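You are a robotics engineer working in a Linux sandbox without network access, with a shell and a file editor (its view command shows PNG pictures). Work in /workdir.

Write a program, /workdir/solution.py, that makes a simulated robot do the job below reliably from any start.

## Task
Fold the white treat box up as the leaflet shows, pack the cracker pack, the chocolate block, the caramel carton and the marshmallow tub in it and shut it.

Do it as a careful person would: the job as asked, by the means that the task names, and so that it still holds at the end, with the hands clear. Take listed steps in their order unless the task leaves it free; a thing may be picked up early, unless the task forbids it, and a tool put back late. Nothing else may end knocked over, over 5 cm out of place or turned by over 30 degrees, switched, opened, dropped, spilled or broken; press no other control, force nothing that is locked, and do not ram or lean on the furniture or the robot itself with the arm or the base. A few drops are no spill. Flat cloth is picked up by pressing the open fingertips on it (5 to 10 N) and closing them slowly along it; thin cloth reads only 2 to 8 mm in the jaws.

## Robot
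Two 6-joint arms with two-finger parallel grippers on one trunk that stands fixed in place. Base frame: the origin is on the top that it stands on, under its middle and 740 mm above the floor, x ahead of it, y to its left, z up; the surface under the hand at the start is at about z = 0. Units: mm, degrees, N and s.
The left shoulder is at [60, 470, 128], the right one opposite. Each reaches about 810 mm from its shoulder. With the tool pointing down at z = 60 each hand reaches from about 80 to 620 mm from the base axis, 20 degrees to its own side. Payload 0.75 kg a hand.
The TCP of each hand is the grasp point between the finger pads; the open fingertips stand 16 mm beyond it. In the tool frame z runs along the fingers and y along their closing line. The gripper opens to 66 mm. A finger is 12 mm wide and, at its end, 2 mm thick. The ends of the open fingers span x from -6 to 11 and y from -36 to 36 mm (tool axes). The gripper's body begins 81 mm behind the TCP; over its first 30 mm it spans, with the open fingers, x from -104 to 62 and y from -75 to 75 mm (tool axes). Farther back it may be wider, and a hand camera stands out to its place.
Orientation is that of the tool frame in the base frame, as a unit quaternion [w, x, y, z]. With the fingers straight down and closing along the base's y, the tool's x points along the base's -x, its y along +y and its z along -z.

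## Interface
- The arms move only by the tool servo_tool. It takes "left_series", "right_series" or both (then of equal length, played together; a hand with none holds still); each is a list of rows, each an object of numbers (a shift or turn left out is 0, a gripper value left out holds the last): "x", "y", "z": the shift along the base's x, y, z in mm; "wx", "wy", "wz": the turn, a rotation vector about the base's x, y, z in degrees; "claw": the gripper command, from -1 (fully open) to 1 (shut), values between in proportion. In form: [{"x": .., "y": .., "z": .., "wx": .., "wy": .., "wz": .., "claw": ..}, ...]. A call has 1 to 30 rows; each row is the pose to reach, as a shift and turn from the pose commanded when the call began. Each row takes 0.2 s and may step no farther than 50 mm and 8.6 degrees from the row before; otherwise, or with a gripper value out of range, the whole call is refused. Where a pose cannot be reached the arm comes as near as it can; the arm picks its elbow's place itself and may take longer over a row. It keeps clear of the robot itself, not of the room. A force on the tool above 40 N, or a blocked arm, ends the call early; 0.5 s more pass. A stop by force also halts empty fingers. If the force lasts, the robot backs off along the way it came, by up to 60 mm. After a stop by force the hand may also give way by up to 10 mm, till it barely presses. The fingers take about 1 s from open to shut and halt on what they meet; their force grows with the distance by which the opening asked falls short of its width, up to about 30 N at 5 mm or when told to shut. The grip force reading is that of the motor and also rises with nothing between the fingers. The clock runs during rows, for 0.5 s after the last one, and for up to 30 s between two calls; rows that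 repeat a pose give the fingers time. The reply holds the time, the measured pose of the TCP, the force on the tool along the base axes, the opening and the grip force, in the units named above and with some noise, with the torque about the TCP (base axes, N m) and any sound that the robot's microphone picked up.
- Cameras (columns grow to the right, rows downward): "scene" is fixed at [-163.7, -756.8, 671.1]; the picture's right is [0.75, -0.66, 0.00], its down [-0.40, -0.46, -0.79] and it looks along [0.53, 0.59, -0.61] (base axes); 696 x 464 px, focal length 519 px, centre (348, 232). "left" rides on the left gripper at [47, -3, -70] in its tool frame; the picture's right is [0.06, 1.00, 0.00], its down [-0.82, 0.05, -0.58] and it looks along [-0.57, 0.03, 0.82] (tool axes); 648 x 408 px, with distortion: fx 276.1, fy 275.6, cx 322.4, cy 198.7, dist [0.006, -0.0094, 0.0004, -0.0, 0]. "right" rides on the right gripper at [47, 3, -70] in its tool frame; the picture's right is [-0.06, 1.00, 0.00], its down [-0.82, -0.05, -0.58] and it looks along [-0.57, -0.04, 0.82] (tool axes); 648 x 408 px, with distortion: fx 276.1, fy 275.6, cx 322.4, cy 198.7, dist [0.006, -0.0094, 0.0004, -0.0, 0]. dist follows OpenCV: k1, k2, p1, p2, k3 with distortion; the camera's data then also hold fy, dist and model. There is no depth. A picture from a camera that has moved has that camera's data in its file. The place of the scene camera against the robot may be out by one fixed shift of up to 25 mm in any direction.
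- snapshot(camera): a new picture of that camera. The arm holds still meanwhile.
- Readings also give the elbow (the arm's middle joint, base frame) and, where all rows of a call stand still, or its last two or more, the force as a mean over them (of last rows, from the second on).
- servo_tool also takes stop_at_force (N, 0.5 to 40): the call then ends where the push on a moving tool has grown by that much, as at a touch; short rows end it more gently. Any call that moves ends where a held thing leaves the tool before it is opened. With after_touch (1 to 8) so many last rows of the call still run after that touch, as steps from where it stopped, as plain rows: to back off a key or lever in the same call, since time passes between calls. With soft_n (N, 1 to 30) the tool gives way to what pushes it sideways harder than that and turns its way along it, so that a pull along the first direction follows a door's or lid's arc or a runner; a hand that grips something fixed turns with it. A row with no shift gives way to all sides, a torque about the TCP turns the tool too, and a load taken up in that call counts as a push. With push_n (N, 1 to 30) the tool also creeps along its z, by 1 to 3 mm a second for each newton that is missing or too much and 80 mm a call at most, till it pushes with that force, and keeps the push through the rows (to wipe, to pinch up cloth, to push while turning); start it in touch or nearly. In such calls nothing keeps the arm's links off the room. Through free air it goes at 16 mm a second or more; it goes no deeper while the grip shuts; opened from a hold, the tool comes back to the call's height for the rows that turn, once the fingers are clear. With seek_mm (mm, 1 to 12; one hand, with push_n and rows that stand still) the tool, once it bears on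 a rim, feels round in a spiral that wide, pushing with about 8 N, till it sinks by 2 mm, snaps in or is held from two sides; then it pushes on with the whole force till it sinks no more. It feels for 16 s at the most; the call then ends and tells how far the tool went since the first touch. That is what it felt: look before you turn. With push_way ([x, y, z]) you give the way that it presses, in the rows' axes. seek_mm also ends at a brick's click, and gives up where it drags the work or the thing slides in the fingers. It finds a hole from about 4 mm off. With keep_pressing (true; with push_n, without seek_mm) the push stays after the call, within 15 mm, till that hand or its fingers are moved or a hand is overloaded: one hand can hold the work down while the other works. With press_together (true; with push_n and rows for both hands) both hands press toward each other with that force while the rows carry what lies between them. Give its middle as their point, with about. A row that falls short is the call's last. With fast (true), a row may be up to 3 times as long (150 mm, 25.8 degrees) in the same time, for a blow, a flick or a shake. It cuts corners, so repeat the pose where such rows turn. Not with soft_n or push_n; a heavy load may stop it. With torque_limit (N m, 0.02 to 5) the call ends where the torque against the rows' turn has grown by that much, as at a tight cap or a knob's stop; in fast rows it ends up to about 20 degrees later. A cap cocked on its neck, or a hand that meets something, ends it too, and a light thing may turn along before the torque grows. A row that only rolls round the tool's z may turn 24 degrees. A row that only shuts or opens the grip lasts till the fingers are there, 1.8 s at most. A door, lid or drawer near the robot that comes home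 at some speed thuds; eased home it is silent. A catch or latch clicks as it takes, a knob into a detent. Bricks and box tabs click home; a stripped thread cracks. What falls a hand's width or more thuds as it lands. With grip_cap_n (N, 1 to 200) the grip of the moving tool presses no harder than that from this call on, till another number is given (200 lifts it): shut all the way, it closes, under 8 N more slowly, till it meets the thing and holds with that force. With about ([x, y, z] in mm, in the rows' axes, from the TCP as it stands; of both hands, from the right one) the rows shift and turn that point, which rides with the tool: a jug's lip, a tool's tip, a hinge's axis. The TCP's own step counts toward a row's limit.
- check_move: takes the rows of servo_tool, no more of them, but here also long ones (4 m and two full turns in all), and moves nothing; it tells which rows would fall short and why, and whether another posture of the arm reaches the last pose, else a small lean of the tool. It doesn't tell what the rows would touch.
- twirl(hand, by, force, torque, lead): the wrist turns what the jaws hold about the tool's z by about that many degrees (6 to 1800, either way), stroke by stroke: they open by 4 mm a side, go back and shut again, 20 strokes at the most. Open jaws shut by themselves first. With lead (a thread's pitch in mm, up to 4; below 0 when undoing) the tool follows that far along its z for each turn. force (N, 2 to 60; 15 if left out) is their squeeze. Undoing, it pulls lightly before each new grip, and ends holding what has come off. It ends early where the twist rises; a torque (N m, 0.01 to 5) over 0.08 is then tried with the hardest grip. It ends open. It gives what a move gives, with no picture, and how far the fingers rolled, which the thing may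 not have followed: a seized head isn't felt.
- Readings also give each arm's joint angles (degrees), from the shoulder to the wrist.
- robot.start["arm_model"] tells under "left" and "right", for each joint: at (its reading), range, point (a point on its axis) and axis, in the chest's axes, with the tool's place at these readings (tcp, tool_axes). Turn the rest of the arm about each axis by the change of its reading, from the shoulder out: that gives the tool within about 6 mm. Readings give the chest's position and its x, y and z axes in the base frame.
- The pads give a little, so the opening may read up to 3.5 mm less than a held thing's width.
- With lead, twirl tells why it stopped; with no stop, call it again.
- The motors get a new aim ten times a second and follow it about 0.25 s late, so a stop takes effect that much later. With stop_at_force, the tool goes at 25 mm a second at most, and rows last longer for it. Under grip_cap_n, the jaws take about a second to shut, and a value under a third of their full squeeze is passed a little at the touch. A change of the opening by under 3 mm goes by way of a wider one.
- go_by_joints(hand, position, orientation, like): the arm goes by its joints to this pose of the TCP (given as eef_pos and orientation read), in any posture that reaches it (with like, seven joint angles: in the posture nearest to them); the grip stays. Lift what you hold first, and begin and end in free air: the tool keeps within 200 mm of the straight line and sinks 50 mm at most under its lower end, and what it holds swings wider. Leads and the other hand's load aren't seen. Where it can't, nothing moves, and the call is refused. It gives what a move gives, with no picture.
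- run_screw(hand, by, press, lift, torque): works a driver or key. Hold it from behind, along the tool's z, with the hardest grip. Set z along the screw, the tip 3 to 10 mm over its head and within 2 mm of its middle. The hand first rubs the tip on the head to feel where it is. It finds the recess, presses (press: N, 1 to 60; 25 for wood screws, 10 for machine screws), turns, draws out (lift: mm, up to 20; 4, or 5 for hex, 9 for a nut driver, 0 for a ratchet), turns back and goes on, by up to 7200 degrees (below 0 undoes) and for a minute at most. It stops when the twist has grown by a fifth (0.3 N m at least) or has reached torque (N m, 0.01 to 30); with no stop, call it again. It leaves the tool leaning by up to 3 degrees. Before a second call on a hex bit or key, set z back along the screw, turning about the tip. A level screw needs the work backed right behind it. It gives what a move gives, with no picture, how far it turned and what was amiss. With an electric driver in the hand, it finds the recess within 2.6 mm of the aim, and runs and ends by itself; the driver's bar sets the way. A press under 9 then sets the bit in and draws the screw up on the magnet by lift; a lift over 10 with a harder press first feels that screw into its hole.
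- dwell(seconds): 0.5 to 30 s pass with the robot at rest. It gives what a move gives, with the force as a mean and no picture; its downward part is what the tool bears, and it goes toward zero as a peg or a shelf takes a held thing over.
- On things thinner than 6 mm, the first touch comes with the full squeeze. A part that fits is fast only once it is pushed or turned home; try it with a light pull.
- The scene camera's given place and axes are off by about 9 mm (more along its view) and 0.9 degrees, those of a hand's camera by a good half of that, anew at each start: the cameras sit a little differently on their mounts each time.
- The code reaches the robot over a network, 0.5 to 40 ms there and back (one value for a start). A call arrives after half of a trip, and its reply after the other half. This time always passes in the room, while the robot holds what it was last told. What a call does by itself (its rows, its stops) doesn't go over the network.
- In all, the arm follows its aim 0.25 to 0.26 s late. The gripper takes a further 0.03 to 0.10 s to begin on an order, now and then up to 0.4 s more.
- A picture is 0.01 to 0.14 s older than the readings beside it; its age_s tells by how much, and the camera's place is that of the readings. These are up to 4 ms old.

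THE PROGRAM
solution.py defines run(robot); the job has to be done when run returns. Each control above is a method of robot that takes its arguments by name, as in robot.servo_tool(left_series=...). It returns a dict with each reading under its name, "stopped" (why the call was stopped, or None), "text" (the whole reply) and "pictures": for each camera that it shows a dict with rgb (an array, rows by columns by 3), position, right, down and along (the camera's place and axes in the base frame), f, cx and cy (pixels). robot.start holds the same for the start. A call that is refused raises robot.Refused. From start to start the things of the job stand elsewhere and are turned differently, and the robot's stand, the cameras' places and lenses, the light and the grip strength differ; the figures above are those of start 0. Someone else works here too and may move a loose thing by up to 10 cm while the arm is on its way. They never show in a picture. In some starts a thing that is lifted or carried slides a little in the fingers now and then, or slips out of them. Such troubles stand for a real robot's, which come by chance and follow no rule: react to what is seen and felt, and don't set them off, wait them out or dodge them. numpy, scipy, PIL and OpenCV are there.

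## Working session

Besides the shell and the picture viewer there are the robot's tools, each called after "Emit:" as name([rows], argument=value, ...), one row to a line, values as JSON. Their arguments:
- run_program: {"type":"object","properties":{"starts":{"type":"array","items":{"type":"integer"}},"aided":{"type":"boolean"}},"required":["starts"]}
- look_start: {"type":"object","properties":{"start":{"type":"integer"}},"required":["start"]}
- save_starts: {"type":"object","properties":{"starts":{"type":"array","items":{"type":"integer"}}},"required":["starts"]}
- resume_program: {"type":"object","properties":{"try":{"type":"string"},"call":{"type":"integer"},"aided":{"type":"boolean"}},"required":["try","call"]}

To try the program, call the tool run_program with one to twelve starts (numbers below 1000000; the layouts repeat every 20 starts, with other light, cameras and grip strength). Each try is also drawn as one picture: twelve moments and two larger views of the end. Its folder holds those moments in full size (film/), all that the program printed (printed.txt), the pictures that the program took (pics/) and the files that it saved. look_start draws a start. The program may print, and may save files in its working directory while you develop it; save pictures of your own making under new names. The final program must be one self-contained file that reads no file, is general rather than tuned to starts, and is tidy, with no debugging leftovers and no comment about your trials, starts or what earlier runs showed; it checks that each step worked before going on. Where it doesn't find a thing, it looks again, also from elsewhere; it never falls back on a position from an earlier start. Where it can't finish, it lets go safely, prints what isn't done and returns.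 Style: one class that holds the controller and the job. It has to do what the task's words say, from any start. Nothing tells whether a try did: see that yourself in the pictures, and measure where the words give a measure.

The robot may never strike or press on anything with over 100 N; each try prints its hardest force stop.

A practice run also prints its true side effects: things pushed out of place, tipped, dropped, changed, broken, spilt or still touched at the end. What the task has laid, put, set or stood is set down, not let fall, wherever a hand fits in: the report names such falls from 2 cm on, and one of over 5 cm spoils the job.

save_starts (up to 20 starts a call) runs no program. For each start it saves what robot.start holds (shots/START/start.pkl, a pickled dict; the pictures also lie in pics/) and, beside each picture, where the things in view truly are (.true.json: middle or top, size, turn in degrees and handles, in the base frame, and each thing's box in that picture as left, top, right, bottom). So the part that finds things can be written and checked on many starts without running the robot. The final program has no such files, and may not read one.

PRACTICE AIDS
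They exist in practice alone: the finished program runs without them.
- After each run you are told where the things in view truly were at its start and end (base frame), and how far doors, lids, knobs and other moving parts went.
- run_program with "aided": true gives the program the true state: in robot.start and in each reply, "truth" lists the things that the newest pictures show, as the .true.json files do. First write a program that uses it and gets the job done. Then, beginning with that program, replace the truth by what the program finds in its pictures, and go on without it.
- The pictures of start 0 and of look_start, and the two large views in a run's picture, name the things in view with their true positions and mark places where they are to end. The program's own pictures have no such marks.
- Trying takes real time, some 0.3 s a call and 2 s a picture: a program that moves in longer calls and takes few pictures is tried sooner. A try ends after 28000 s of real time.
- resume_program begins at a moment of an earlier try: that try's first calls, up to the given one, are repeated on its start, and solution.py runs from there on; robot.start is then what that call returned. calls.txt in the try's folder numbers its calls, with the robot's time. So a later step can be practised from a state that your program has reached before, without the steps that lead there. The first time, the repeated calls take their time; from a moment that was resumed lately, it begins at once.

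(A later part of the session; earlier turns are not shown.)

```bash
cd /workdir/src; cat c_see.py; cat dbg.py; cat ed.py
```

```text
    # ------------------------------------------------------------------ pictures

    def camera(self, hand, q, offsets):
        """Place and axes of a hand's camera, given the errors of the joints and of its mount."""
        tip, tool = self.forward(hand, q + offsets[:6])[:2]
        place, axes = self.mount[hand]
        return tip + tool @ (place + offsets[6:9]), tool @ axes @ rot(*offsets[9:])

    def look(self, hand):
        """Takes a picture with a hand's camera."""
        return self.view(hand, self.robot.snapshot(camera=hand)["pictures"][hand])

    def view(self, hand, picture):
        colour = cv2.GaussianBlur(np.asarray(picture["rgb"], np.float32), (0, 0), .6)
        view = SimpleNamespace(hand=hand, q=self.joints(hand), lens=picture, colour=colour,
                               grey=colour.min(2) + 15)
        self.aim_view(view)
        return view

    def aim_view(self, view):
        """Gives a view its camera pose, and marks the pixels that the fingers leave free."""
        offsets = self.offsets[view.hand]
        view.place, view.axes = self.camera(view.hand, view.q, offsets)
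        tip, tool = self.forward(view.hand, view.q + offsets[:6])[:2]
        free = np.zeros(view.grey.shape, np.uint8)
        free[1:-1, 1:-1] = 1
        for s in (1, -1):
            corners = self.project(view, (FINGER * (1, s, 1) - FINGERTIP * UP) @ tool.T + tip)
            corners[3:] += 2 * (corners[3:] - corners[[0, 2]])
            cv2.fillConvexPoly(free, cv2.convexHull(corners.astype(np.int32)), 0)
        view.free = cv2.erode(free, np.ones((9, 9), np.uint8)).astype(np.float32)

    @staticmethod
    def project(view, points, camera=None):
        place, axes = camera or (view.place, view.axes)
        lens, local = view.lens, (points - place) @ axes
        flat = local[..., :2] / np.maximum(local[..., 2:], 5)
        r2 = np.minimum((flat ** 2).sum(-1, keepdims=True), 3)
        k1, k2 = lens.get("dist", (0, 0))[:2]
        focal = lens["f"], lens.get("fy", lens["f"])
        return flat * (1 + r2 * (k1 + r2 * k2)) * focal + (lens["cx"], lens["cy"])

    @staticmethod
    def pick(image, pixels):
        """Image values at an array of pixel positions; zero outside the image."""
        if not pixels.size:
            return np.zeros(pixels.shape[:-1])
        grid = np.clip(pixels, -9, 9999).astype(np.float32).reshape(len(pixels), -1, 2)
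        values = cv2.remap(image, grid, None, cv2.INTER_LINEAR)
        return values.reshape(pixels.shape[:-1] + image.shape[2:])

    # ------------------------------------------------------------------ model of the card

    @staticmethod
    def sample_card():
        """Points along all edges of the flat card, and a map of its panels (2 px a mm)."""
        card_map, rows = np.full((1600, 1600), -1, np.int32), []
        for k, panel in enumerate(PANELS.values()):
            outline = np.array(panel[3])
            cv2.fillPoly(card_map, [np.rint(2 * outline + 800).astype(np.int32)], k)
            for a, b in zip(outline, np.roll(outline, -1, 0)):
                count, along = int(norm(b - a) / 7), (b - a) / norm(b - a)
                rows += [(k, *(a + (b - a) * (i + .5) / count), *along, 0) for i in range(count)]
        rows = np.array(rows + [(0, x, y, 1, 0, 1) for x, y in SLOTS])
        point, along = (np.pad(rows[:, i:i + 2], ((0, 0), (0, 1))) for i in (1, 3))
        out = np.cross(along, UP)
        beyond = np.rint(2 * (point + 1.2 * out) + 800).astype(int)
        rim = SimpleNamespace(panel=rows[:, 0].astype(int), point=point, along=along, out=out,
                              slot=rows[:, 5] > 0, beyond=card_map[beyond[:, 1], beyond[:, 0]])
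        return rim, card_map

    @staticmethod
    def panel_frames(box, angles):
        """Turn and shift that take each panel's middle plane from the flat card to the base."""
        frames = {}
        for name, (parent, crease, out, _) in PANELS.items():
            if parent is None:
                frames[name] = rot(z=box[2]), vec(box[0], box[1], CARD / 2)
            else:
                turn, shift = frames[parent]
                fold, pivot = rot(out[1] * angles[name], -out[0] * angles[name]), vec(*crease, 0)
                frames[name] = turn @ fold, shift + turn @ (pivot - fold @ pivot)
        return [np.array(part) for part in zip(*frames.values())]

    def first_panel(self, eye, points, turns, shifts):
        """Which panel the line of sight through each point meets first; -1 for none."""
        first, nearest = np.full(len(points), -1), np.full(len(points), np.inf)
        for k, (turn, shift) in enumerate(zip(turns, shifts)):
            origin, sight = (eye - shift) @ turn, (points - eye) @ turn
            for face in (-CARD / 2, CARD / 2):
                t = (face - origin[2]) / (sight[:, 2] + 1e-9)
                x, y = np.clip(2 * (origin + t[:, None] * sight) + 800.5, 0, 1599).astype(int).T[:2]
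                hit = (self.card_map[y, x] == k) & (t > 0) & (t < nearest)
                first[hit], nearest[hit] = k, t[hit]
        return first

    def card_edges(self, view, box, angles, but=()):
        """Edges that show in a view: steps between bright, level card and dimmer things, and the
        dark lines of slots and of cut edges."""
        rim, (turns, shifts) = self.rim, self.panel_frames(box, angles)
        eye = np.einsum("kji,kj->ki", turns, view.place - shifts)
        face = np.sign(eye[:, 2])
        light = np.append(np.maximum(face * turns[:, 2, 2], 0), 0)
        sight = eye[rim.panel] - rim.point
        sight /= norm(sight)[:, None]
        cut = rim.beyond < 0
        line = rim.slot | cut & (light[rim.panel] < .6) & ((sight * rim.out).sum(1) > .4)
        flatness = (turns[rim.panel, :, 2] * turns[rim.beyond, :, 2]).sum(1).clip(-.3, 1)
        inset = np.where(cut, 0, np.sqrt((1 - flatness) / (1 + flatness)))
        depth = np.where(line & ~rim.slot, 0, CARD / 2 * face[rim.panel])
        edges = SimpleNamespace(panel=rim.panel, line=line,
                                point=rim.point + depth[:, None] * (UP - inset[:, None] * rim.out))
        inside, outside = (
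            self.first_panel(view.place, self.folded(edges, turns, shifts, d * rim.out),
                             turns, shifts) for d in (-2, 2.2))
        fall = light[rim.panel] - light[outside]
        edges.along = rim.along * (face[rim.panel] * np.where(fall < 0, -1, 1))[:, None]
        step = (abs(fall) > .45) & (abs(sight[:, 2]) > .25) & (cut | (fall > 0))
        shown = np.where(line, (inside == rim.panel) | (inside < 0), step & (inside == rim.panel))
        shown &= np.array([name not in but for name in PANELS])[rim.panel]
        return SimpleNamespace(view=view, **{key: value[shown] for key, value in vars(edges).items()})

    @staticmethod
    def folded(edges, turns, shifts, offset=0):
        return (np.einsum("nij,nj->ni", turns[edges.panel], edges.point + offset)
                + shifts[edges.panel])

    def edge_pixels(self, edges, box, angles, camera=None):
        """Where edges lie in their view: their middles, 1 mm along them, and the pixels in 1 mm."""
        view, frames = edges.view, self.panel_frames(box, angles)
        points = self.folded(edges, *frames)
        middle = self.project(view, points, camera)
        along = self.project(view, self.folded(edges, *frames, edges.along), camera) - middle
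        return middle, along, view.lens["f"] / np.maximum((points - view.place) @ view.axes[:, 2], 30)

    def edge_strength(self, edges, middle, along, scale, blur=1.):
        """Contrast of each edge at these places, in grey levels and as a share of the light."""
        width = np.where(edges.line, np.maximum(2.2 * scale + 1, blur), blur)[:, None] * normal(along)
        inner, centre, outer = (
            sum(self.pick(edges.view.grey, middle + side * width + d * along) for d in (-2.5, 0, 2.5))
            for side in (-1, 0, 1))
        contrast = np.where(edges.line, np.minimum(inner, outer) - centre, inner - outer)
        contrast *= self.pick(edges.view.free, middle) * (outer > 0)
        return contrast, 2 * contrast / (inner + outer + 1)

    def profiles(self, sights, state, offsets):
        """The contrast across the edges of several views, at these offsets in pixels."""
        parts = []
        for edges in sights:
            middle, along, scale = self.edge_pixels(edges, *state)
            contrast, strength = self.edge_strength(
                edges, middle + offsets[:, None, None] * normal(along), along, scale)
            parts.append((middle, normal(along), scale, contrast.T, strength.T,
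                          self.pick(edges.view.free, middle) > .5))
        return SimpleNamespace(**dict(zip(("middle", "across", "scale", "contrast", "strength", "shown"),
                                          map(np.concatenate, zip(*parts)))))

    def edge_shifts(self, sights, state, profiles):
        """How far the edges move along their profiles if the card is in another state."""
        pixels = np.vstack([self.edge_pixels(edges, *state)[0] for edges in sights])
        return ((pixels - profiles.middle) * profiles.across).sum(1)

    def fit_edges(self, sights, state, spread, reaches):
        """Finds the change x for which state(x) lays the edges onto those in the pictures."""
        x, fit = np.zeros(len(spread)), None
        for reach in reaches:
            offsets = np.linspace(-reach, reach, 41)
            seen = self.profiles(sights, state(x), offsets)
            best = (seen.contrast * (1 - .15 * (offsets / reach) ** 2)).argmax(1)
            found = (seen.strength.max(1) > .1) & (best > 0) & (best < 40)
            if found.sum() < 12:
                return None

            def misfit(change):
                return np.append((self.edge_shifts(sights, state(change), seen) - offsets[best])[found],
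                                 change / spread)

            solved = least_squares(misfit, x, loss="cauchy", f_scale=reach / 4, max_nfev=8)
            x, hits = solved.x, (abs(solved.fun[:-len(x)]) < 1 + .4 * seen.scale[found]).sum()
            fit = SimpleNamespace(x=x, weight=solved.jac.T @ solved.jac / found.sum(), hits=hits,
                                  share=hits / max(seen.shown.sum(), 1))
        return fit

    # ------------------------------------------------------------------ calibration

    def survey(self, hand):
        """Pictures of a hand's half of the table from high up, from other places each attempt."""
        self.stand_by(OTHER[hand])
        views, shift = [], rot(z=120 * self.attempt) @ vec(20, 0, 0)
        for x, y, yaw in ((190, 330, 80), (110, 220, 95), (170, 30, 90), (300, 60, 90),
                          (330, 280, 70), (290, 180, 45), (190, 200, 0)):
            tool = rot(z=yaw * SIDE[hand]) @ rot(y=11) @ DOWN
            self.travel(hand, vec(x, -y * SIDE[hand], 215) + shift, tool)
            views.append(self.look(hand))
        return views

    def spot_blank(self, views):
        """Rough pose of the flat card: its shape laid over a plan of the table's brightness."""
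        cell, half = 5, 60
        grid = np.stack(np.meshgrid(np.arange(-300, 800, cell), np.arange(-1000, 700, cell), 0,
                                    indexing="ij"), -1)[:, :, 0]
        total, count = np.zeros((2, *grid.shape[:2]), np.float32)
        for view in views:
            pixels = self.project(view, grid)
            weight = self.pick(view.free, pixels) * (view.place[2] / norm(grid - view.place)) ** 4
            white = np.percentile(view.grey, 97)
            total += weight * np.clip(self.pick(view.grey, pixels) / white * 8 - 5.6, -1, 1)
            count += weight
        plan = total / (count + .01)
        best = -np.inf, None
        for yaw in range(-180, 180, 3):
            square = np.stack(np.mgrid[-half:half + 1, -half:half + 1, :1], -1)[:, :, 0] * cell
            x, y = np.clip(2 * (square @ rot(z=yaw) - (0, 84, 0)) + 800, 0, 1599).astype(int).T[:2]
            shape = (self.card_map[y, x] >= 0).T.astype(np.float32)
            shape = np.pad(shape, 10)
            score = cv2.matchTemplate(plan, shape - cv2.GaussianBlur(shape, (0, 0), 6), cv2.TM_CCORR)
            i, j = np.unravel_index(score.argmax(), score.shape)
            if score[i, j] > best[0]:
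                middle = grid[i + half + 10, j + half + 10] + rot(z=yaw) @ vec(0, 84, 0)
                best = score[i, j], vec(middle[0], middle[1], yaw)
        return best[1]

    def sight_blank(self, view, doubt):
        """Pose of a view's camera against the flat card, sought within doubt degrees."""
        edges = self.card_edges(view, self.box, self.angles)
        points = self.folded(edges, *self.panel_frames(self.box, self.angles))
        _, along, scale = self.edge_pixels(edges, self.box, self.angles)
        span = np.arange(-doubt, doubt + .1)
        tries = [view.axes @ rot(*turn) for turn in product(span, span, span[::2])]
        middles = np.array([self.project(view, points, (view.place, axes)) for axes in tries])
        axes = tries[self.edge_strength(edges, middles, along, scale, 5)[1].clip(0, .35).sum(1).argmax()]

        def camera(x):
            return view.place + x[:3], axes @ rot(*x[3:])

        fit = self.fit_edges([edges], lambda x: (self.box, self.angles, camera(x)),
                             vec(30, 30, 30, 10, 10, 10), (12, 8, 5, 3, 2))
        if fit is None or fit.share < .7 or fit.hits < 45:
            return None
        place, axes = camera(fit.x)
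        turn = rot(z=self.box[2])
        return SimpleNamespace(hand=view.hand, q=view.q, place=(place - placed(self.box, NO_FORCE)) @ turn,
                               axes=turn.T @ axes, weight=np.linalg.cholesky(fit.weight).T,
                               blank=len(self.blank_poses) - 1)

    def adjust(self, sightings):
        """Fits the errors of joints and camera mounts, and the card's poses, to all sightings."""
        spread = np.tile(np.repeat((6, 14, 2), (6, 3, 3)), 2)

        def misfit(x):
            offsets, poses, rows = dict(zip(HANDS, x[:24].reshape(2, 12))), x[24:].reshape(-1, 3), []
            for s in sightings:
                place, axes = self.camera(s.hand, s.q, offsets[s.hand])
                turn = rot(z=poses[s.blank][2])
                shift = (place - placed(poses[s.blank], s.place)) @ turn
                rows.append(s.weight @ np.append(shift, rotvec(s.axes.T @ turn.T @ axes)))
            return np.append(rows, x[:24] / spread)

        start = np.concatenate([self.offsets[hand] for hand in HANDS] + self.blank_poses)
        fit = least_squares(misfit, start, loss="soft_l1", f_scale=.3, max_nfev=40)
        self.offsets = dict(zip(HANDS, fit.x[:24].reshape(2, 12)))
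        self.blank_poses = list(fit.x[24:].reshape(-1, 3))
        self.box = self.blank_poses[-1].copy()
        return norm(fit.fun[:-24].reshape(-1, 6))

    def viewpoints(self, hand, count):
        """Poses, as unlike each other as can be, from which a hand's camera sees the card."""
        poses = []
        for yaw, pitch, roll, distance, y in product(range(-40, 171, 15), (-15, 0, 15, 30),
                                                     (-28, 0, 28), (200, 290), (-70, 20, 110)):
            tool = rot(z=yaw * SIDE[hand]) @ rot(roll, pitch) @ DOWN
            sight = tool @ vec(-.3, 0, .95)
            tip = placed(self.box, (0, y, 0)) - distance * sight - tool @ self.mount[hand][0]
            wrist = tip - HAND * tool[:, 2]
            if (sight[2] < -.7 and tip[2] > 85 and self.reachable(hand, tip, tool, 10)
                    and 130 < min(tip[0], wrist[0]) and self.room(tip, tool) > 50
                    and norm((wrist - SHOULDER[hand])[:2]) > 170):
                poses.append((yaw, tip, tool))
        traits = np.array([np.append(tool * (1, 1, 2.5), tip / 200) for _, tip, tool in poses])
        chosen = [0]
        while len(chosen) < min(count, len(poses)):
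            chosen.append(norm(traits[:, None] - traits[chosen]).min(1).argmax())
        return [poses[i][1:] for i in sorted(chosen)]

    def calibrate(self, count, doubt):
        """Calibrates both arms and cameras on the flat card, and finds the card exactly."""
        views = []
        for hand in RIGHT, LEFT:
            self.stand_by(OTHER[hand])
            for tip, tool in self.viewpoints(hand, count):
                self.travel(hand, tip, tool, over=0)
                views.append(self.look(hand))
        return self.calibrate_on(views, doubt)

    def calibrate_on(self, views, doubt):
        self.blank_poses.append(self.box)
        for span in (doubt, 2):
            seen = [s for s in (self.sight_blank(view, span) for view in views) if s]
            if not seen:
                return False
            errors = self.adjust(self.sightings + seen)[-len(seen):]
            seen = [s for s, error in zip(seen, errors) if error < 1.5]
            for view in views:
                self.aim_view(view)
        self.sightings += seen
        self.adjust(self.sightings)
        for hand in HANDS:
            self.goal[hand] = (*self.pose(hand), *self.goal[hand][2:])
            floors = [self.plan(view, self.box, 80, CARD, 20) for view in views if view.hand == hand]
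            self.white[hand] *= np.median(np.vstack([c[free > .9] for _, c, free in floors]), 0)
        return all(sum(s.hand == hand for s in seen) >= 4 for hand in HANDS)

# ======================================================================= dev harness
import pickle,time,traceback
np.set_printoptions(precision=1,suppress=True,linewidth=200)
TN={'far side':'left side','near side':'right side','far front ear':'left front ear','near front ear':'right front ear','front wall':'front wall','wall top':'wall top','inner wall':'inner wall','far back ear':'left back ear','near back ear':'right back ear','back wall':'back wall','lid':'lid','far wing':'left lid wing','near wing':'right lid wing','flap':'lid flap'}
SN=dict(zip(TN,'LS RS LFE RFE FW WT IW LBE RBE BW LID LW RW FL'.split()))
def truebox(truth):
    th={t['name']:t for t in truth}; b0=th.get('white treat box')
    if not b0: return None
    a=[(0,0)]; b=[b0['centre'][:2]]
    for k,v in {'left side':(91.5,0),'right side':(-91.5,0),'front wall':(0,96.5),'back wall':(0,-96.6)}.items():
        if 'white treat box '+k in th: a.append(v); b.append(th['white treat box '+k]['pivot'][:2])
    a=np.array(a,float);b=np.array(b); U=a-a.mean(0);V=b-b.mean(0); y=b0['yaw']+180
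    yaw=atan2((U[:,0]*V[:,1]-U[:,1]*V[:,0]).sum()+3000*sin(y),(U*V).sum()+3000*cos(y))
    return np.r_[b.mean(0)-rot(z=yaw)[:2,:2]@a.mean(0),yaw]
class Spy:
    def __init__(s,robot):
        s.r=robot; s.start=robot.start; s.Refused=robot.Refused; s.n=0; s.log=[]; s.job=None; s.th={}; s.box=None; s.told={}; s.out=open('out.txt','w'); s.verbose=0
        s.keep('start',robot.start)
    def say(s,*a): print(s.n,*a,file=s.out,flush=True)
    def ang(s,n): return s.th.get('white treat box '+TN[n],{'now':0})['now']
    def tell(s):
        new={SN[n]:s.ang(n) for n in TN if abs(s.ang(n)-s.told.get(SN[n],0))>2}; s.told.update(new)
        return ' '.join('%s%.0f'%kv for kv in new.items() if kv[1]>0 or kv[0][-1]!='E')
    def keep(s,tag,r):
        d={k:v for k,v in r.items() if k!='text'}; d['tag']=tag; d['n']=s.n
        d['pictures']={c:{k:v for k,v in p.items() if k!='rgb'} for c,p in r.get('pictures',{}).items()}
        for t in r.get('truth',[]): s.th[t['name']]=t
        b=truebox(r.get('truth',[]))
        if b is not None: s.box=b
        d['tbox']=s.box; d['tang']={n:s.ang(n) for n in TN}; s.log.append(d); return r
    def before(s):
        j=s.job; s.log[-1]['state']=pickle.dumps(({k:v for k,v in vars(j).items() if k not in('robot','reading','rim','card_map','sightings')and(k!='spots' or s.n<260)},s.n,s.th,s.box)); s.n+=1
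    def servo_tool(s,**k):
        s.before(); r=s.keep('move',s.r.servo_tool(**k))
        if r['stopped'] or r.get('heard'): s.say('!',(r['stopped'] or '')[:88].replace('the force on the tool passed its limit','').replace('(the readi','').split('; the comm')[0].replace('stopped in ','').replace('the held thing ',''),r.get('heard') or '',s.tell())
        return r
    def snapshot(s,**k): s.before(); return s.keep('snap',s.r.snapshot(**k))
    def dwell(s,**k): s.before(); return s.keep('dwell',s.r.dwell(**k))
class Dev(TreatBoxJob):
    def __init__(s,robot,state=None):
        spy=Spy(robot); spy.job=s
        if state:
            d,spy.n,spy.th,spy.box=pickle.loads(bytes.fromhex(state)); spy.log[0]['n']=spy.n; vars(s).update(d); s.robot=spy; s.reading=robot.start; s.rim,s.card_map=s.sample_card(); s.sightings=[]
        else: super().__init__(spy)
    def say(s,*a): s.robot.say(*a)
    def move_both(s,ways,**k):
        try: super().move_both(ways,**k)
        finally:
            if k.get('grip_cap_n')==12 and s.lift: s.robot.log[-1]['lift']=s.lift
            if s.robot.verbose:
                b=s.robot.box if s.robot.box is not None else s.box; R=rot(z=b[2]); r=s.reading
                s.say(' '.join(''.join(' %s %s off %s F%.0f w%.1f g%.0f'%(h[0].upper(),(s.pose(h)[0]-placed(s.box,NO_FORCE))@R,(s.pose(h)[0]-s.goal[h][0])@R,norm(np.array(r[h+'_force'])),r[h+'_grip_width'],r[h+'_finger_force']) for h in ways).split()),'|',s.robot.tell())
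    def calibrate_on(s,views,doubt):
        b=s.box; n=len(s.sightings); r=super().calibrate_on(views,doubt)
        s.shift=wrap(s.box-s.robot.box) if s.robot.box is not None else None
        s.say('cal',r,[sum(x.hand==h for x in s.sightings[n:]) for h in HANDS],'box',s.box,'shift',s.shift,'res %.2f'%np.median(s.adjust(s.sightings))); return r
    def fit_box(s,views,panels,doubt):
        r=s.robot
        if r.box is not None: r.snapshot(camera='scene')
        r.log[-1]['fit']=(len(views),panels,s.box.copy(),dict(s.angles))
        ok=super().fit_box(views,panels,doubt); P=list(panels)+['inner wall']*('wall top' in panels)
        if r.box is not None:
            e=s.box-r.box-s.shift; e[2]=wrap(e[2]); bad=[SN[n]+'~%.0f/%.0f'%(s.angles[n],r.ang(n)) for n in P if abs(s.angles[n]-r.ang(n))>(4 if len(P)<2 else 15)]
            s.note+=' |'+r.tell()+(' ERR%s'%e.round().astype(int) if norm(e)>6 else '')+' '.join(['']+bad)
            if globals().get('CHEAT') and (norm(e)>6 or bad or not ok):
                s.box=r.box+s.shift; s.box[2]=wrap(s.box[2]); s.angles.update({n:r.ang(n) for n in P}); ok=True
        else: s.note+=' |'+' '.join('%.0f'%s.angles[n] for n in P)
        if s.share<.55: s.note+=' share%.2f'%s.share
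        return ok
    def stroke(s,hand,tool,crease,out,length,start,*a):
        s.lift=start<6 and (([k for k,p in PANELS.items() if p[1]==tuple(crease) and k!='wall top']+['inner wall'])[0],hand,s.attempt); super().stroke(hand,tool,crease,out,length,start,*a)
    def slide(s,*a):
        r=super().slide(*a); s.note+=' slide'*r; return r
    def carry(s,name,grip,target,height): s.note+=' '+grip[0][0]; super().carry(name,grip,target,height)
    def survey(s,h): s.note+=' survey'; return super().survey(h)
    def recover(s,t):
        s.note+=' !%d %s'%(s.robot.n,'force' if 'the force on' in str(t) else str(t)[:50])
        for _ in range(3):
            with suppress(InterruptedError): return s.let_go()
    def play(s,upto=None):
        for k,(title,n,step,*a) in enumerate(s.steps()):
            if k<getattr(s,'k',0): continue
            s.k=k; s.note=''; n0=s.robot.n
            try: ok=s.persist(n,step,*a)
            finally: print(n0,'#'+''.join(w[0] for w in title.split() if w!='the')+s.note,file=s.robot.out,flush=True)
            if not ok: s.say('FAILED'); return
            if upto and upto in title: return
        for h in HANDS: s.stand_by(h)
        s.say('DONE t=%.0f'%s.reading['t'])
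def run(robot):
    j=Dev(robot,globals().get('STATE'))
    try: experiment(j)
    except Exception: j.say("".join(l for l in traceback.format_exc().splitlines(True) if "^^" not in l and "nix" not in l)[-900:])
    finally: j.robot.before(); pickle.dump(j.robot.log,open('log.pkl','wb'))
def sub(f,a,b,cnt=1):
    s=open(f).read(); assert a in s,(f,a); open(f,'w').write(s.replace(a,b,cnt))
def between(f,a,b,new):
    s=open(f).read(); i=s.index(a); j=s.index(b,i) if b else len(s); open(f,'w').write(s[:i]+new+s[j:])
```

```bash
cd /workdir; cp -r src src_072; ls runs | tail -15; cat runs/071_start329/out.txt | cut -c1-260; echo; grep -h -i "click\|#rfwoe\|#pth" runs/071_start338/out.txt | cut -c1-260; cat src/tt.py; cat src/evt.py; cat src/mktreat.py; cat src/load.py
```

```text
069_start319
070_start319
071_start320
071_start323
071_start324
071_start326
071_start328
071_start329
071_start332
071_start333
071_start336
071_start337
071_start338
071_start339
072_start323
56 cal True [9, 9] box [ 219.6 -222.9    9.1] shift [-4.   1.3 -0.1] res 0.34
0 #ffc survey
56 #ft survey
88 #smta l
107 #scpa l
126 #scca l
145 #scba l
240 cal True [7, 7] box [249.6 -78.6   2.6] shift [-4.5  1.1  0. ] res 0.36
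170 #sctm | slide | slide |
268 ! row 4 (right hand): left the tool  LS25
331 ! row 5 (right hand): left the tool  LS140
240 #rfs | |LS11 | |LS36 |LS71 |LS81 |LS85
372 ! row 3 (right hand):  at 40 N   RS12
404 ! row 5 (right hand): left the tool  RS127
419 ! row 5 (right hand): left the tool  RS131
341 #rns | slide | !372 force | |RS30 |RS69 |RS80 |RS85
445 #tffei | slide | |LS82 LFE90
491 #tnfei | slide | |RS81 RFE93
536 #ciw | |IW19
587 !  click, click LS89 RS89 RFE90 FW90 WT82 IW98
558 #rfwoe | | WT~37/82 IW~42/97 | WT~38/83 IW~42/96 |IW96 ERR[ 6 -1  0] WT~41/83 IW~41/96 slide |
670 #pth |
682 #tfbei |WT90 IW89 slide | |LBE92
729 #tnbei | |RBE91
817 ! row 5 (right hand): left the tool  LW107
755 #cfw | slide | |LW9 |LW28 |LW59 slide | |LW96
911 ! row 5 (right hand):  at 40 N   RW65
863 #cnw | slide | |RW17 !911 force |RW45 |RW73 |RW96
953 #cf | |FL23 |FL42 slide | |FL61
1025 #rbw | |BW20 LID-3 RW90
1059 #pmt | l |
1092 #pcp | l |
1125 #pcc | l |
1158 #pcb | l |
1191 #sl | |BW90 LID62 |BW88 LID94 FL85
1231 DONE t=2250

614 !  click, click LS89 RS89 LFE90 RFE90 FW90 WT82 IW98
571 #rfwoe | !588 force |FW20 WT42 IW27 | IW~19/98 |
652 #pth |
# tt.py TRY : true treat moves
from load import *
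for d in sorted(glob.glob(f'../runs/{sys.argv[1]}*')):
    L=pickle.load(open(d+'/log.pkl','rb')); P={}; o=[]
    for l in L:
        J=job(l)
        for t in l.get('truth',[]):
            n=t['name']
            if n in TREATS:
                p=np.array(t['centre']); near=min(norm((J.goal[h][0]-p)) for h in HANDS)<25
                if n in P and norm(p-P[n][0])>5 and (len(sys.argv)>2 or not(near or P[n][1])): o.append('%d:%s%s>%s'%(l['n'],n[:3],P[n][0].astype(int),p.astype(int)))
                P[n]=p,near
    print(d[-3:],' '.join(' '.join(o).split()))
from load import *
from multiprocessing import Pool
J=TreatBoxJob.__new__(TreatBoxJob); cv2.setNumThreads(1)
def false(u,name,pose):
    f=u.free.copy(); px=J.project(u,vec(*pose[:2],25)); r=norm(J.project(u,vec(pose[0]+55,pose[1],25))-px); u=SimpleNamespace(**vars(u)); u.free=cv2.circle(f,px.astype(int),int(r),0,-1); return J.match_treat(u,name,pose,200)[0]
def one(f):
    R=[]
    for d,n,name,pose,u,white in pickle.load(open(f,'rb')):
        if np.size(white[u.hand])<3: continue
        J.white=white; u.colour=u.colour.astype('f4'); u.free=u.free.astype('f4')
        s,p=J.match_treat(u,name,pose,130); s2,p2=J.match_treat(u,name,p,6,1.); e=p2-pose; e[2]=0 if name==TUB else wrap(e[2],180); R.append((d,n,name[:5],s,s2,e,false(u,name,pose)))
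    return R
R=sum(Pool(2).map(one,sorted(glob.glob(f'/workdir/data/treat_{sys.argv[1]}*'))),[])
for k in 'marsh crack caram choco'.split():
    r=[x for x in R if x[2]==k]; E=np.array([x[5] for x in r]); print(k,len(r),'score',np.percentile([100*x[3] for x in r],(1,5,50)),'false',np.percentile([100*x[6] for x in r],(50,95,100)),'pos',np.percentile(norm(E[:,:2]),(50,95)),'yaw',np.percentile(abs(E[:,2]),(50,95)))
print(*['%s:%d %s %.2f %s;'%(*x[:4],x[5].round().astype(int)) for x in R if norm(x[5][:2])>11 or abs(x[5][2])>6][:25])
# close views of treats with truth -> /workdir/data/treat_*.pkl
from load import *
for d in sorted(sum((glob.glob(f'/workdir/runs/{a}*') for a in sys.argv[1:]),[])):
    L=pickle.load(open(d+'/log.pkl','rb')); want={}
    for l in L:
        if l['tag']=='snap' and 'scene' not in l['pictures']:
            (h,p),=l['pictures'].items()
            for t in l.get('truth',[]):
                if t['name'] in TREATS and norm(vec(*t['centre'][:2])-p['position'][:2])<100 and p['position'][2]<225: want.setdefault(l['n'],[]).append(t)
    J,V,L=load(d,lambda n:n in want); out=[]
    for v in V:
        j=job(v.log); j.aim_view(v)
        for t in want[v.n]:
            u=SimpleNamespace(hand=v.hand,q=v.q,lens={k:x for k,x in v.lens.items() if k!='rgb'},colour=v.colour.round().astype('u1'),free=v.free.astype('u1'),place=v.place,axes=v.axes)
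            pose=vec(*t['centre'][:2],t['yaw']); px=J.project(u,vec(*pose[:2],25))
            if 60<px[0]<590 and 30<px[1]<330 and J.pick(v.free,px[None])[0]>.5: out.append((d[-3:],v.n,t['name'],pose,u,j.white))
    pickle.dump(out,open(f'/workdir/data/treat_{os.path.basename(d)}.tp','wb')); print(d[-3:],len(out),end='; ')
import pickle,sys,time,glob,json,os
exec(''.join(open(f).read() for f in sorted(glob.glob('/workdir/src/[a-h]_*.py'))))
np.set_printoptions(precision=1,suppress=True,linewidth=200)
def job(l):
    J=TreatBoxJob.__new__(TreatBoxJob); vars(J).update(pickle.loads(l['state'])[0]); J.rim,J.card_map=RIM; return J
RIM=TreatBoxJob.sample_card()
def load(d,only=None,final=True):
    """job at the end of a try, and its views (each with .n, .tbox, .tang, .log)"""
    L=pickle.load(open(d+'/log.pkl','rb')); J=job(L[-1]); V=[]
    files=sorted(glob.glob(d+'/pics/*.png'),key=lambda f:int(os.path.basename(f).split('_')[0])); snaps=[l for l in L if l['tag']=='snap']; files=files[len(files)-len(snaps):]; k=0
    for l in L:
        if 'left_eef_pos' in l: J.reading=l
        if l['tag']=='snap':
            (h,p),=l['pictures'].items(); f=files[k]; k+=1
            if h=='scene' or only and not only(l['n']): continue
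            p=dict(p,rgb=cv2.imread(f)[...,::-1]); v=J.view(h,p); v.n=l['n']; v.tbox=l['tbox']; v.tang=l['tang']; v.log=l; v.file=f; V.append(v)
    return J,V,L
def mont(ims,cols,sc=1,out='/workdir/tmp/a.png'):
    ims=[np.ascontiguousarray(i) for i in ims]
    while len(ims)%cols: ims.append(ims[0]*0)
    cv2.imwrite(out,cv2.resize(np.vstack([np.hstack(ims[k:k+cols]) for k in range(0,len(ims),cols)]).clip(0,255).astype('u1')[...,::-1],None,fx=sc,fy=sc,interpolation=cv2.INTER_AREA))
```

```bash
cd /workdir/src; python tt.py 071; cat > pa.py <<'E'
# pa.py TRY : placement errors in the box (seen | true)
from load import *
for d in sorted(sum((glob.glob(f'../runs/{a}*') for a in sys.argv[1:]),[])):
    L=pickle.load(open(d+'/log.pkl','rb'))
    ks=[l for l in L if 'state' in l and getattr(job(l),'k',0)==len(list(job(l).steps()))-1]
    if not ks: continue
    l=ks[0]; J=job(l); th=pickle.loads(l['state'])[2]; o=[]
    for n,t in TREATS.items():
        e=((J.treats[n]-J.box)@rot(z=J.box[2]))-(*t.place,0); e[2]=wrap(e[2],180)*(n!=TUB)
        s='%s'%e.round().astype(int)
        if n in th:
            b=l['tbox']; f=((vec(*th[n]['centre'][:2],th[n]['yaw'])-b)@rot(z=b[2]))-(*t.place,0); f[2]=wrap(f[2],180)*(n!=TUB); s+='%s'%f.round().astype(int)
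        o.append(' '.join(s.split()))
    print(d[-3:],' | '.join(o))
E
python pa.py 071 066; ls ../data | head -30
```

```text
320 
323 1200:car[519 267 15]>[609 303 15]
324 1106:cra[102 207 15]>[ 75 204 15] 1107:cra[ 75 204 15]>[ 19 199 15]
326 
328 92:mar[244 28 18]>[266 81 18] 1248:cra[258 37 18]>[258 30 18] 1248:cho[329 110 13]>[328 104 13] 1248:car[254 110 18]>[253 104 18] 1248:mar[331 37 21]>[331 30 21]
329 
332 
333 
336 150:cho[365 54 10]>[308 74 10] 1347:cra[260 38 18]>[259 46 18] 1347:cho[329 116 13]>[328 125 13] 1347:car[254 116 18]>[253 124 18]
337 
338 1137:cra[260 38 18]>[260 32 18] 1137:cho[331 112 13]>[331 105 13] 1137:car[258 112 18]>[257 106 18] 1137:mar[335 37 21]>[335 31 21]
339 85:car[506 138 15]>[431 178 15] 104:car[436 172 15]>[430 175 15] 104:mar[444 206 46]>[439 228 26]
307 [1 2 0][0 0 0] | [-2 1 -1][-1 -2 -1] | [-1 1 -1][ 0 -1 -1] | [-1 0 -1][ 1 -1 -1]
310 [ 1 -1 0][-1 -1 0] | [3 0 0][2 1 0] | [ 0 -2 0][-1 -2 -1] | [ 2 -1 0][ 2 -1 0]
320 [ 0 -1 0][ 0 -1 0] | [2 0 0][1 0 0] | [ 1 -2 0][ 1 -2 0] | [ 2 -1 0][ 1 -1 0]
323 [ 0 -2 0][ 0 -2 0] | [ 4 -2 -1][ 4 -2 1] | [ 1 -1 -1][ 1 -1 -2] | [ 2 -1 -1][ 1 -2 0]
324 [-2 -2 0][-3 -2 0] | [ 0 0 -1][-1 0 0] | [-2 -1 -1][-4 -1 0] | [ 3 -1 -1][ 2 -1 0]
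326 [ 0 -2 0][-1 -1 0] | [2 0 0][ 0 0 -1] | [0 0 0][-1 0 1] | [ 0 -1 0][ 0 -1 0]
328 [ 1 -1 0][ 0 -1 0] | [ 3 -2 0][ 1 -2 0] | [ 1 -2 0][ 1 -2 0] | [ 3 -2 0][ 2 -2 -1]
329 [-2 -1 0][-3 0 0] | [ 6 -1 2][ 4 -1 0] | [ 3 -1 -2][ 1 -1 -1] | [ 1 -1 -2][-1 -1 -1]
332 [ 4 -1 0][ 4 -1 0] | [ 1 0 -1][ 0 1 -2] | [ 0 -1 -1][0 0 0] | [ 3 -2 3][ 3 -1 2]
333 [0 0 0][ 0 -1 0] | [ 2 -1 3][ 2 -1 2] | [-3 0 -1][-4 0 0] | [ 1 -2 -1][-1 -2 -1]
336 [-2 0 0][-2 0 0] | [ 1 -3 -1][ 0 -3 1] | [ 1 1 -1][1 1 0] | [ 3 0 -1][ 1 -1 1]
337 [2 0 0][2 0 0] | [ 3 -1 1][ 3 -1 -1] | [2 1 1][1 1 2] | [ 4 -2 -3][ 3 -2 -2]
338 [ 1 -1 0][ 1 -1 0] | [ 2 -1 0][ 0 -1 1] | [ 3 -1 0][ 2 -1 0] | [ 2 -2 0][ 1 0 -2]
053_start210.pkl
053_start211.pkl
053_start230.pkl
053_start250.pkl
054_start203.pkl
054_start211.pkl
055_start203.pkl
056_start203.pkl
057_start203.pkl
058_start203.pkl
059_start300.pkl
059_start301.pkl
059_start302.pkl
059_start305.pkl
059_start307.pkl
059_start310.pkl
059_start311.pkl
059_start314.pkl
065_start303.pkl
065_start304.pkl
065_start306.pkl
065_start308.pkl
065_start309.pkl
065_start312.pkl
065_start313.pkl
065_start315.pkl
065_start316.pkl
065_start317.pkl
065_start318.pkl
065_start319.pkl
```

```bash
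cd /workdir/src; cat > /tmp/e.py <<'E'
from ed import *
f='d_treats.py'
between(f,'    def carry(self','    def holding','''    def glance(self, hand, tip, tool):
        """Looks down on a place; False if a treat lies there that was thought to be elsewhere."""
        self.travel(hand, tip + 90 * UP, tool, over=85)
        view, moved = self.look(hand), {}
        for name, pose in self.treats.items():
            score, seen = self.match_treat(view, name, tip, 70)
            if score > .45 and norm((seen - pose)[:2]) > 15:
                moved[name] = seen
        self.treats.update(moved)
        return not moved

    def take(self, hand, name, tip, tool, height):
        self.move(hand, (tip + 60 * UP, tool), settle=1)
        self.approach(hand, (tip + 38 * UP, tool))
        self.move(hand, (tip, tool), step=5, settle=4)
        if norm(self.pose(hand)[0] - tip) > 8:
            raise InterruptedError(f"the fingers do not get down round the {name}")
        self.move(hand, (tip, tool, 0), settle=3, grip_cap_n=20)
        self.held = hand, name
        if self.holding():
            self.move(hand, (tip + height * UP, tool), step=20)
        if not self.holding():
            raise InterruptedError(f"the {name} is not in the hand")

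    def carry(self, name, grip, target, height):
        """Moves a treat to a pose. If it bears on something there, it goes back where it was."""
        hand, turn, lean = grip
        ends = [self.grip_pose(name, pose, lean) for pose in (target, self.treats[name] + turn * UP)]
        if all(self.glance(hand, *end) for end in ends):
            self.take(hand, name, *ends[1], height)
            for tip, tool in ends:
                self.travel(hand, tip + height * UP, tool, 0, over=tip[2] + height)
                self.approach(hand, (tip + (height - 12) * UP, tool))
                self.move(hand, (tip + 8 * UP, tool), step=9, settle=3)
                if self.pose(hand)[0][2] < tip[2] + 16:
                    break
            self.let_go()

''')
between(f,'    def pack(self',None,'''    def pack(self, name):
        self.locate(LEFT, 0, 85, ACROSS[LEFT], height=100)
        pose = self.find_treat(name)
        places = [placed(self.box, (*TREATS[name].place, self.box[2] + turn)) for turn in (0, 180)]
        miss = wrap(pose - places[0], vec(9999, 9999, 180)) * (1, 1, .5 * (name != TUB))
        if norm(miss) < 8 + 2 * self.attempt:
            return True
        grip = hand, _, lean = self.choose_grip(name, pose)
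        place = max(places, key=lambda place: self.merit(LEFT, *self.grip_pose(name, place, lean)))
        self.carry(name, grip, place if hand == LEFT else self.spare_pose(name, grip), 66)
        return False

    @staticmethod
    def each_treat(step):
        return all([step(name) for name in TREATS])
''')
f='f_fold.py'
sub(f,'''        for name in TREATS:
            yield f"setting the {name} aside", 8, self.set_aside, name
''','''        yield "setting the treats aside", 10, self.each_treat, self.set_aside
''')
sub(f,'''        yield "pressing the tabs home", 5, self.press_tabs
''','''        yield "pressing the tabs home", 5, self.press_tabs
        yield "making room for the lid", 6, self.each_treat, self.set_aside
''')
sub(f,'''        for name in TREATS:
            yield f"packing the {name}", 8, self.pack, name
''','''        yield "packing the treats", 10, self.each_treat, self.pack
''')
sub(f,'''        if wall > 80 and bend > 100:
            self.angles.update({name: 89. for name, angle in self.angles.items() if angle > 60})
''','''        if wall > 80 and (bend > 100 or "click" in self.heard):
            upright = [name for name, angle in self.angles.items() if angle > 60]
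            self.angles.update(dict.fromkeys(upright + ["wall top", "inner wall"], 89.))
''')
E
python /tmp/e.py 2>&1 || PYTHONPATH=. python /tmp/e.py; ls ../data | grep -c treat_; ls ../data | grep treat_ | tr '\n' ' '
cat > evg.py <<'E'
# evg.py TRY : glance false positives on close views
from load import *
from multiprocessing import Pool
cv2.setNumThreads(1)
def one(d):
    L=pickle.load(open(d+'/log.pkl','rb')); want={}
    for l in L:
        if l['tag']=='snap' and 'left' in l['pictures'] and l['n']>60:
            p=l['pictures']['left']
            ts=[t for t in l.get('truth',[]) if t['name'] in TREATS]
            if any(norm(vec(*t['centre'][:2])-l['left_eef_pos'][:2])<40 for t in ts) and l['left_eef_pos'][2]<135: want[l['n']]=ts
    J,V,L=load(d,lambda n:n in want); R=[]
    for v in V:
        j=job(v.log); j.aim_view(v); th={t['name']:t for t in want[v.n]}
        for name in TREATS:
            s,p=j.match_treat(v,name,j.goal[LEFT][0],70)
            e=norm(p[:2]-th[name]['centre'][:2]) if name in th and p is not None else 999
            R.append((d[-3:],v.n,name[:4],round(float(s),2),round(e)))
    return R
R=sum(Pool(2).map(one,sorted(sum((glob.glob(f'../runs/{a}*') for a in sys.argv[1:]),[]))),[])
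print(len(R)); print(sorted([r for r in R if r[4]>15],key=lambda r:-r[3])[:15]); g=[r[3] for r in R if r[4]<=15]; print(len(g),100*np.percentile(g,(1,5,10,25,50)))
E
time python evg.py 071 066
```

```text
Traceback (most recent call last):
  File "/tmp/e.py", line 1, in <module>
    from ed import *
ModuleNotFoundError: No module named 'ed'
20
treat_059_start300.tp treat_059_start301.tp treat_059_start302.tp treat_059_start305.tp treat_059_start307.tp treat_059_start310.tp treat_059_start311.tp treat_059_start314.tp treat_065_start303.tp treat_065_start304.tp treat_065_start306.tp treat_065_start308.tp treat_065_start309.tp treat_065_start312.tp treat_065_start313.tp treat_065_start315.tp treat_065_start316.tp treat_065_start317.tp treat_065_start318.tp treat_065_start319.tp multiprocessing.pool.RemoteTraceback: 
"""
Traceback (most recent call last):
  File "/workdir/src/evg.py", line 11, in one
    if any(norm(vec(*t['centre'][:2])-l['left_eef_pos'][:2])<40 for t in ts) and l['left_eef_pos'][2]<135: want[l['n']]=ts
       ~~~^^^^^^^^^^^^^^^^^^^^^^^^^^^^^^^^^^^^^^^^^^^^^^^^^^^^^^^^^^^^^^^^^^
  File "/workdir/src/evg.py", line 11, in <genexpr>
    if any(norm(vec(*t['centre'][:2])-l['left_eef_pos'][:2])<40 for t in ts) and l['left_eef_pos'][2]<135: want[l['n']]=ts
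                                      ~^^^^^^^^^^^^^^^^
KeyError: 'left_eef_pos'
"""

The above exception was the direct cause of the following exception:

Traceback (most recent call last):
  File "/workdir/src/evg.py", line 20, in <module>
    R=sum(Pool(2).map(one,sorted(sum((glob.glob(f'../runs/{a}*') for a in sys.argv[1:]),[]))),[])
          ~~~~~~~~~~~^^^^^^^^^^^^^^^^^^^^^^^^^^^^^^^^^^^^^^^^^^^^^^^^^^^^^^^^^^^^^^^^^^^^^^^^
KeyError: 'left_eef_pos'

real	0m1.158s
user	0m1.420s
sys	0m0.264s
```

```bash
cd /workdir/src; python - <<'E'
from ed import *
sub('evg.py',"    for l in L:\n","    for l in L:\n        if 'left_eef_pos' in l: E=l['left_eef_pos']\n")
sub('evg.py',"-l['left_eef_pos'][:2])<40 for t in ts) and l['left_eef_pos'][2]<135","-E[:2])<40 for t in ts) and E[2]<135")
E
time python evg.py 071 066
```

```text
1972
[('310', 1287, 'crac', 0.4, 25), ('310', 1289, 'crac', 0.37, 23), ('307', 1333, 'crac', 0.36, 19), ('326', 113, 'choc', 0.35, 380), ('337', 129, 'choc', 0.35, 185), ('337', 1084, 'choc', 0.35, 999), ('323', 1165, 'mars', 0.34, 290), ('326', 78, 'choc', 0.34, 283), ('326', 96, 'choc', 0.34, 284), ('326', 1210, 'choc', 0.34, 111), ('326', 1242, 'mars', 0.34, 348), ('333', 114, 'choc', 0.34, 144), ('303', 127, 'choc', 0.33, 145), ('307', 1342, 'crac', 0.33, 193), ('320', 1195, 'mars', 0.33, 103)]
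593 [30.  39.6 45.2 57.  65. ]
real	4m28.146s
user	8m29.502s
sys	0m2.589s
```

```bash
cd /workdir/src; python - <<'E'
from ed import *
f='d_treats.py'
sub(f,'score > .45 and','score > .42 and')
sub(f,'''        self.locate(LEFT, 0, 85, ACROSS[LEFT], height=100)
        pose = self.find_treat(name)
        places''','''        pose = self.find_treat(name)
        places''')
sub(f,'8 + 2 * self.attempt','8 + .7 * self.attempt')
between(f,'    @staticmethod\n    def each_treat',None,'''    def pack_treats(self):
        self.locate(LEFT, 0, 85, ACROSS[LEFT], height=100)
        return all(self.pack(name) for name in TREATS)
''')
sub(f,'''    def pack(self''','''    def clear_work_space(self):
        return all(self.set_aside(name) for name in TREATS)

    def pack(self''')
f='f_fold.py'
sub(f,'10, self.each_treat, self.set_aside','24, self.clear_work_space')
sub(f,'6, self.each_treat, self.set_aside','8, self.clear_work_space')
sub(f,'10, self.each_treat, self.pack','24, self.pack_treats')
f='a_head.py'
s=open(f).read(); i=s.index('TREATS = {\n')+len('TREATS = {\n'); j=s.index('}\nTUB')
L=s[i:j].splitlines(True); B=[''.join(L[k:k+3]) for k in range(0,12,3)]
open(f,'w').write(s[:i]+B[1]+B[3]+B[2]+B[0]+s[j:])
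sub('dbg.py',"    def survey(s,h)","""    def glance(s,*a):
        r=super().glance(*a); s.note+=' moved'*(not r); return r
    def survey(s,h)""")
E
sed -n '/^TREATS/,$p' a_head.py; cat dry.py | head -70; cat sum.py
```

```text
TREATS = {
    "cracker pack": SimpleNamespace(
        size=(70, 52, 30), place=(-36, -36), colour=(.4, .56, .8), ink=1,
        lines=((17, 12.5, 7), (27, 2, 7), (24, -10.5, 1), (24, -16, 1))),
    "chocolate block": SimpleNamespace(
        size=(74, 40, 19), place=(34, 38), colour=(.54, .38, .28), ink=1,
        lines=((11, 10.5, 6.5), (28, .5, 6.5), (26, -8, 1), (26, -12.5, 1))),
    "caramel carton": SimpleNamespace(
        size=(52, 46, 30), place=(-40, 38), colour=(.9, .6, .21), ink=-1,
        lines=((9.5, 10, 5), (20, 2, 5), (18, -9, 1), (18, -14.5, 1))),
    "marshmallow tub": SimpleNamespace(
        size=(54, 54, 36), place=(38, -36), colour=(1, .73, .86), ink=-1,
        lines=((12, 4, 5), (17, -3, 5))),
}
TUB = "marshmallow tub"
# kinematic dry run: dry.py layout [try call]
import sys,pickle,json,glob,numpy as np,os
sys.path.insert(0,'/workdir'); sys.path.insert(0,'/workdir/dev'); os.makedirs('/workdir/tmp/'+sys.argv[1],exist_ok=True); os.chdir('/workdir/tmp/'+sys.argv[1])
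import solution as S, base0 as K, geo
from scipy.spatial import cKDTree
class R:
    Refused=KeyError
    def __init__(s,st):
        s.start=pickle.load(open(f'/workdir/shots/{st}/start.pkl','rb')); s.start['truth']=sum([json.load(open(f))['things'] for f in glob.glob(f'/workdir/shots/{st}/pics/*.true.json')],[]); s.n=0; pics=s.start['pictures']; s.st=st
        if len(sys.argv)>2: s.start=[l for l in pickle.load(open(glob.glob(f'/workdir/runs/{sys.argv[2]}*/log.pkl')[0],'rb')) if l['n']<=int(sys.argv[3]) and 'left_eef_pos' in l][-1]; s.n=int(sys.argv[3])
        s.p={h:(np.array(s.start[h+'_eef_pos']),K.q2R(s.start[h+'_orientation'])) for h in K.SH}; s.q={h:np.delete(s.start[h+'_joint angles'],2) for h in K.SH}; s.cur=dict(s.start); s.cur['pictures']=pics
        s.p={h:K.fk(h,q+K.SAG*K.grav(h,q)) for h,q in s.q.items()}
    def servo_tool(s,**k):
        s.n+=1; p0=dict(s.p); N=max(len(k.get(h+'_series',[])) for h in K.SH); m=dict(gap=99,z=99,leaf=99,pole=99,dq=0,q4=99)
        for i in range(N):
            for h in K.SH:
                if h+'_series' not in k: continue
                r=k[h+'_series'][i]; n=(p0[h][0]+[r[c] for c in 'xyz'],K.rv([r['w'+c] for c in 'xyz'])@p0[h][1])
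                assert np.linalg.norm(n[0]-s.p[h][0])<50 and np.linalg.norm(K.vr(n[1]@s.p[h][1].T))<8.6,(s.n,i)
                s.p[h]=n; q=K.ik(h,*n,s.q[h]); m['dq']=max(m['dq'],abs(q-s.q[h]).max()); m['q4']=min(m['q4'],abs(q[4])); s.q[h]=q; n=K.fk(h,q-K.SAG*K.grav(h,q))
                s.cur[h+'_eef_pos']=n[0]; s.cur[h+'_orientation']=K.Rot.from_matrix(n[1]).as_quat()[[3,0,1,2]]; s.cur[h+'_grip_width']=min(66,(1-r['claw'])*33+9)
            B={h:(geo.BODY+[0,0,16])@s.p[h][1].T+s.p[h][0] for h in K.SH}; a=np.vstack(list(B.values()))
            m['gap']=min(m['gap'],cKDTree(B['left']).query(B['right'],distance_upper_bound=99)[0].min()); m['z']=min(m['z'],a[:,2].min()); m['leaf']=min(m['leaf'],s.leaf(np.vstack([a]+[(geo.fingers(66)+[0,0,16])@s.p[h][1].T+s.p[h][0] for h in K.SH]))); m['pole']=min(m['pole'],np.hypot(a[:,0]+.3*a[:,2],a[:,1]).min()-30)
        bad={k:round(v) for k,v in m.items() if (v>dict(xmax=425,dq=22)[k] if k in('xmax','dq') else v<15)}
        for k,v in bad.items(): key=(S.CUR.title.replace(' the',''),k); BAD[key]=(max if k=='dq' else min)(BAD.get(key,v),v)
        return dict(s.cur)
    def leaf(s,a):
        t=[t for t in s.start['truth'] if t['name']=='box leaflet']
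        if not t: return 99
        p=(a-[*t[0]['centre'][:2],0])@S.rot(z=t[0]['yaw']+90); return np.max([(-96.5+.73*p[:,2]-p[:,0])*.8,abs(p[:,1])-210,p[:,2]-265],0).min()
    def snapshot(s,camera): s.n+=1; return dict(s.cur)
    def dwell(s,seconds): s.n+=1; return dict(s.cur)
exec(open('/workdir/dev/base1.py').read().split('TIP=')[0],vars(K))
S.Dev.spot_blank=lambda s,v:s.robot.box
S.Dev.calibrate_on=lambda s,v,d:True
if os.path.exists('/workdir/src/dryfix.py'): exec(open('/workdir/src/dryfix.py').read())
for st in (range(int(sys.argv[1][3]),20,2) if sys.argv[1][:3]=='all' else [int(sys.argv[1])]):
    BAD={}; S.FULL=st in(1,3) or len(sys.argv[1])<3; S.run(R(st)); print(st,*['%s:%s=%d;'%(*k,v) for k,v in BAD.items()]); o=open('out.txt').read()
    if 'Error' in o or '!' in o or 'DONE' not in o: print(st,*[l[:230] for l in o.split('\n') if '!' in l],o[-400:] if 'Error' in o else '',sep='\n')
print('dry done')
import sys,glob,re
for d in sorted(glob.glob(f'/workdir/runs/{sys.argv[1]}*')):
    L=open(d+'/out.txt').read().split('\n'); o=[]
    for l in L:
        if '#' in l:
            t=l.split()[1]; k=l.count('|')-l.count('slide'); lim={'#rfs':7,'#rns':7,'#cfw':5,'#cnw':5,'#cf':4,'#rbw':3,'#sl':3,'#ciw':3}.get(t,2)
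            if k>lim or l.count('slide')>2 or re.search('!|ERR|share|~',l) or l.count('survey')>(t in('#ffc','#ft')) or l.count(' l')+l.count(' r')>1: o.append(l[:int(sys.argv[2]) if len(sys.argv)>2 else 200])
        elif 'DONE' in l or 'FAILED' in l or 'Error' in l or 'cal False' in l: o.append(l[:100])
    print(d[-3:],' ; '.join(o))
```

```bash
cd /workdir/src; ./mk.sh x2.py; cat dryfix.py | head -60; (timeout 500 python dry.py all0 > /tmp/d0.txt 2>&1 & timeout 500 python dry.py all1 > /tmp/d1.txt 2>&1; wait); cut -c1-300 /tmp/d0.txt /tmp/d1.txt | tail -50
```

```text
D=S.Dev
def _cal(s,v,d): s.shift=0; s.box=np.array(s.box); s.box[2]=S.wrap(s.box[2]); return True
D.calibrate_on=_cal
D.lift=0
D.view=lambda s,h,p:None
D.fit_box=lambda s,v,p,d:True
def _true(s,n):
    T=s.__dict__.setdefault('T',{})
    if n not in T: t=s.robot.th[n]; T[n]=S.vec(*t['centre'][:2],t['yaw'])
    return T[n]
D.spot_treat=lambda s,n,v:[_true(s,n)]
D.match_treat=lambda s,v,n,*a:(.9,_true(s,n))
def _spots(s,v):
    g=np.array([(x,y,0) for x in range(-100,700,12) for y in range(-250,550,12)],float)
    g[:,2]=np.min([S.norm(g[:,:2])-80,S.norm(g[:,:2]-[60,470])-110,S.norm(g[:,:2]-np.clip(g[:,:2],[130,200],[470,900])),S.norm(g[:,:2]-np.clip(g[:,:2],[440,-900],[900,100])),390-g[:,1]],0); return g
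D.bare_spots=_spots
def wrapm(name,after):
    f=getattr(D,name)
    def g(s,*a): r=f(s,*a); after(s,*a); return r
    setattr(D,name,g)
wrapm('carry',lambda s,n,g,t,h:s.T.update({n:t}))
def _st(s,h,tool,c,o,L,st,*a):
    n=([k for k,p in S.PANELS.items() if p[1]==tuple(c)]+['inner wall'])[0]; s.angles[n]=20 if st<6 else 50 if st<40 else 75 if st<70 else 93
wrapm('stroke',_st)
wrapm('turn_ear',lambda s,h,n:s.angles.update({n:90}))
wrapm('pinch_front',lambda s:s.angles.update({'front wall':90,'wall top':90,'inner wall':90}))
wrapm('swing_back_wall',lambda s,*a:s.angles.update({'back wall':40}))
wrapm('move_both',lambda *a:0) if 0 else 0
_as=D.astride
def _astride(s,*a,**k): s.angles.update({'back wall':90,'lid':90}); return _as(s,*a,**k)
D.astride=_astride
S.Spy.before=lambda s:setattr(s,'n',s.n+1)
D.holding=lambda s:True
_steps=D.steps
def _st2(s):
    S.CUR=s
    for t in _steps(s):
        s.title=t[0]
        if S.FULL or t[0].split()[0] in('finding','setting','sliding','packing'):
            if 'packing' in t[0] and not S.FULL: s.box=S.LID_PLACE+(20,0,0)
            yield t
D.steps=_st2
0
2
4
6
8
10
12
14
16
18
dry done
1 raising far side:z=5; raising near side:z=12; turning far front ear in:leaf=6;
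1

3 raising far side:z=5; raising near side:z=12;
3

5
7
9
11
13
15
17
19
dry done
```

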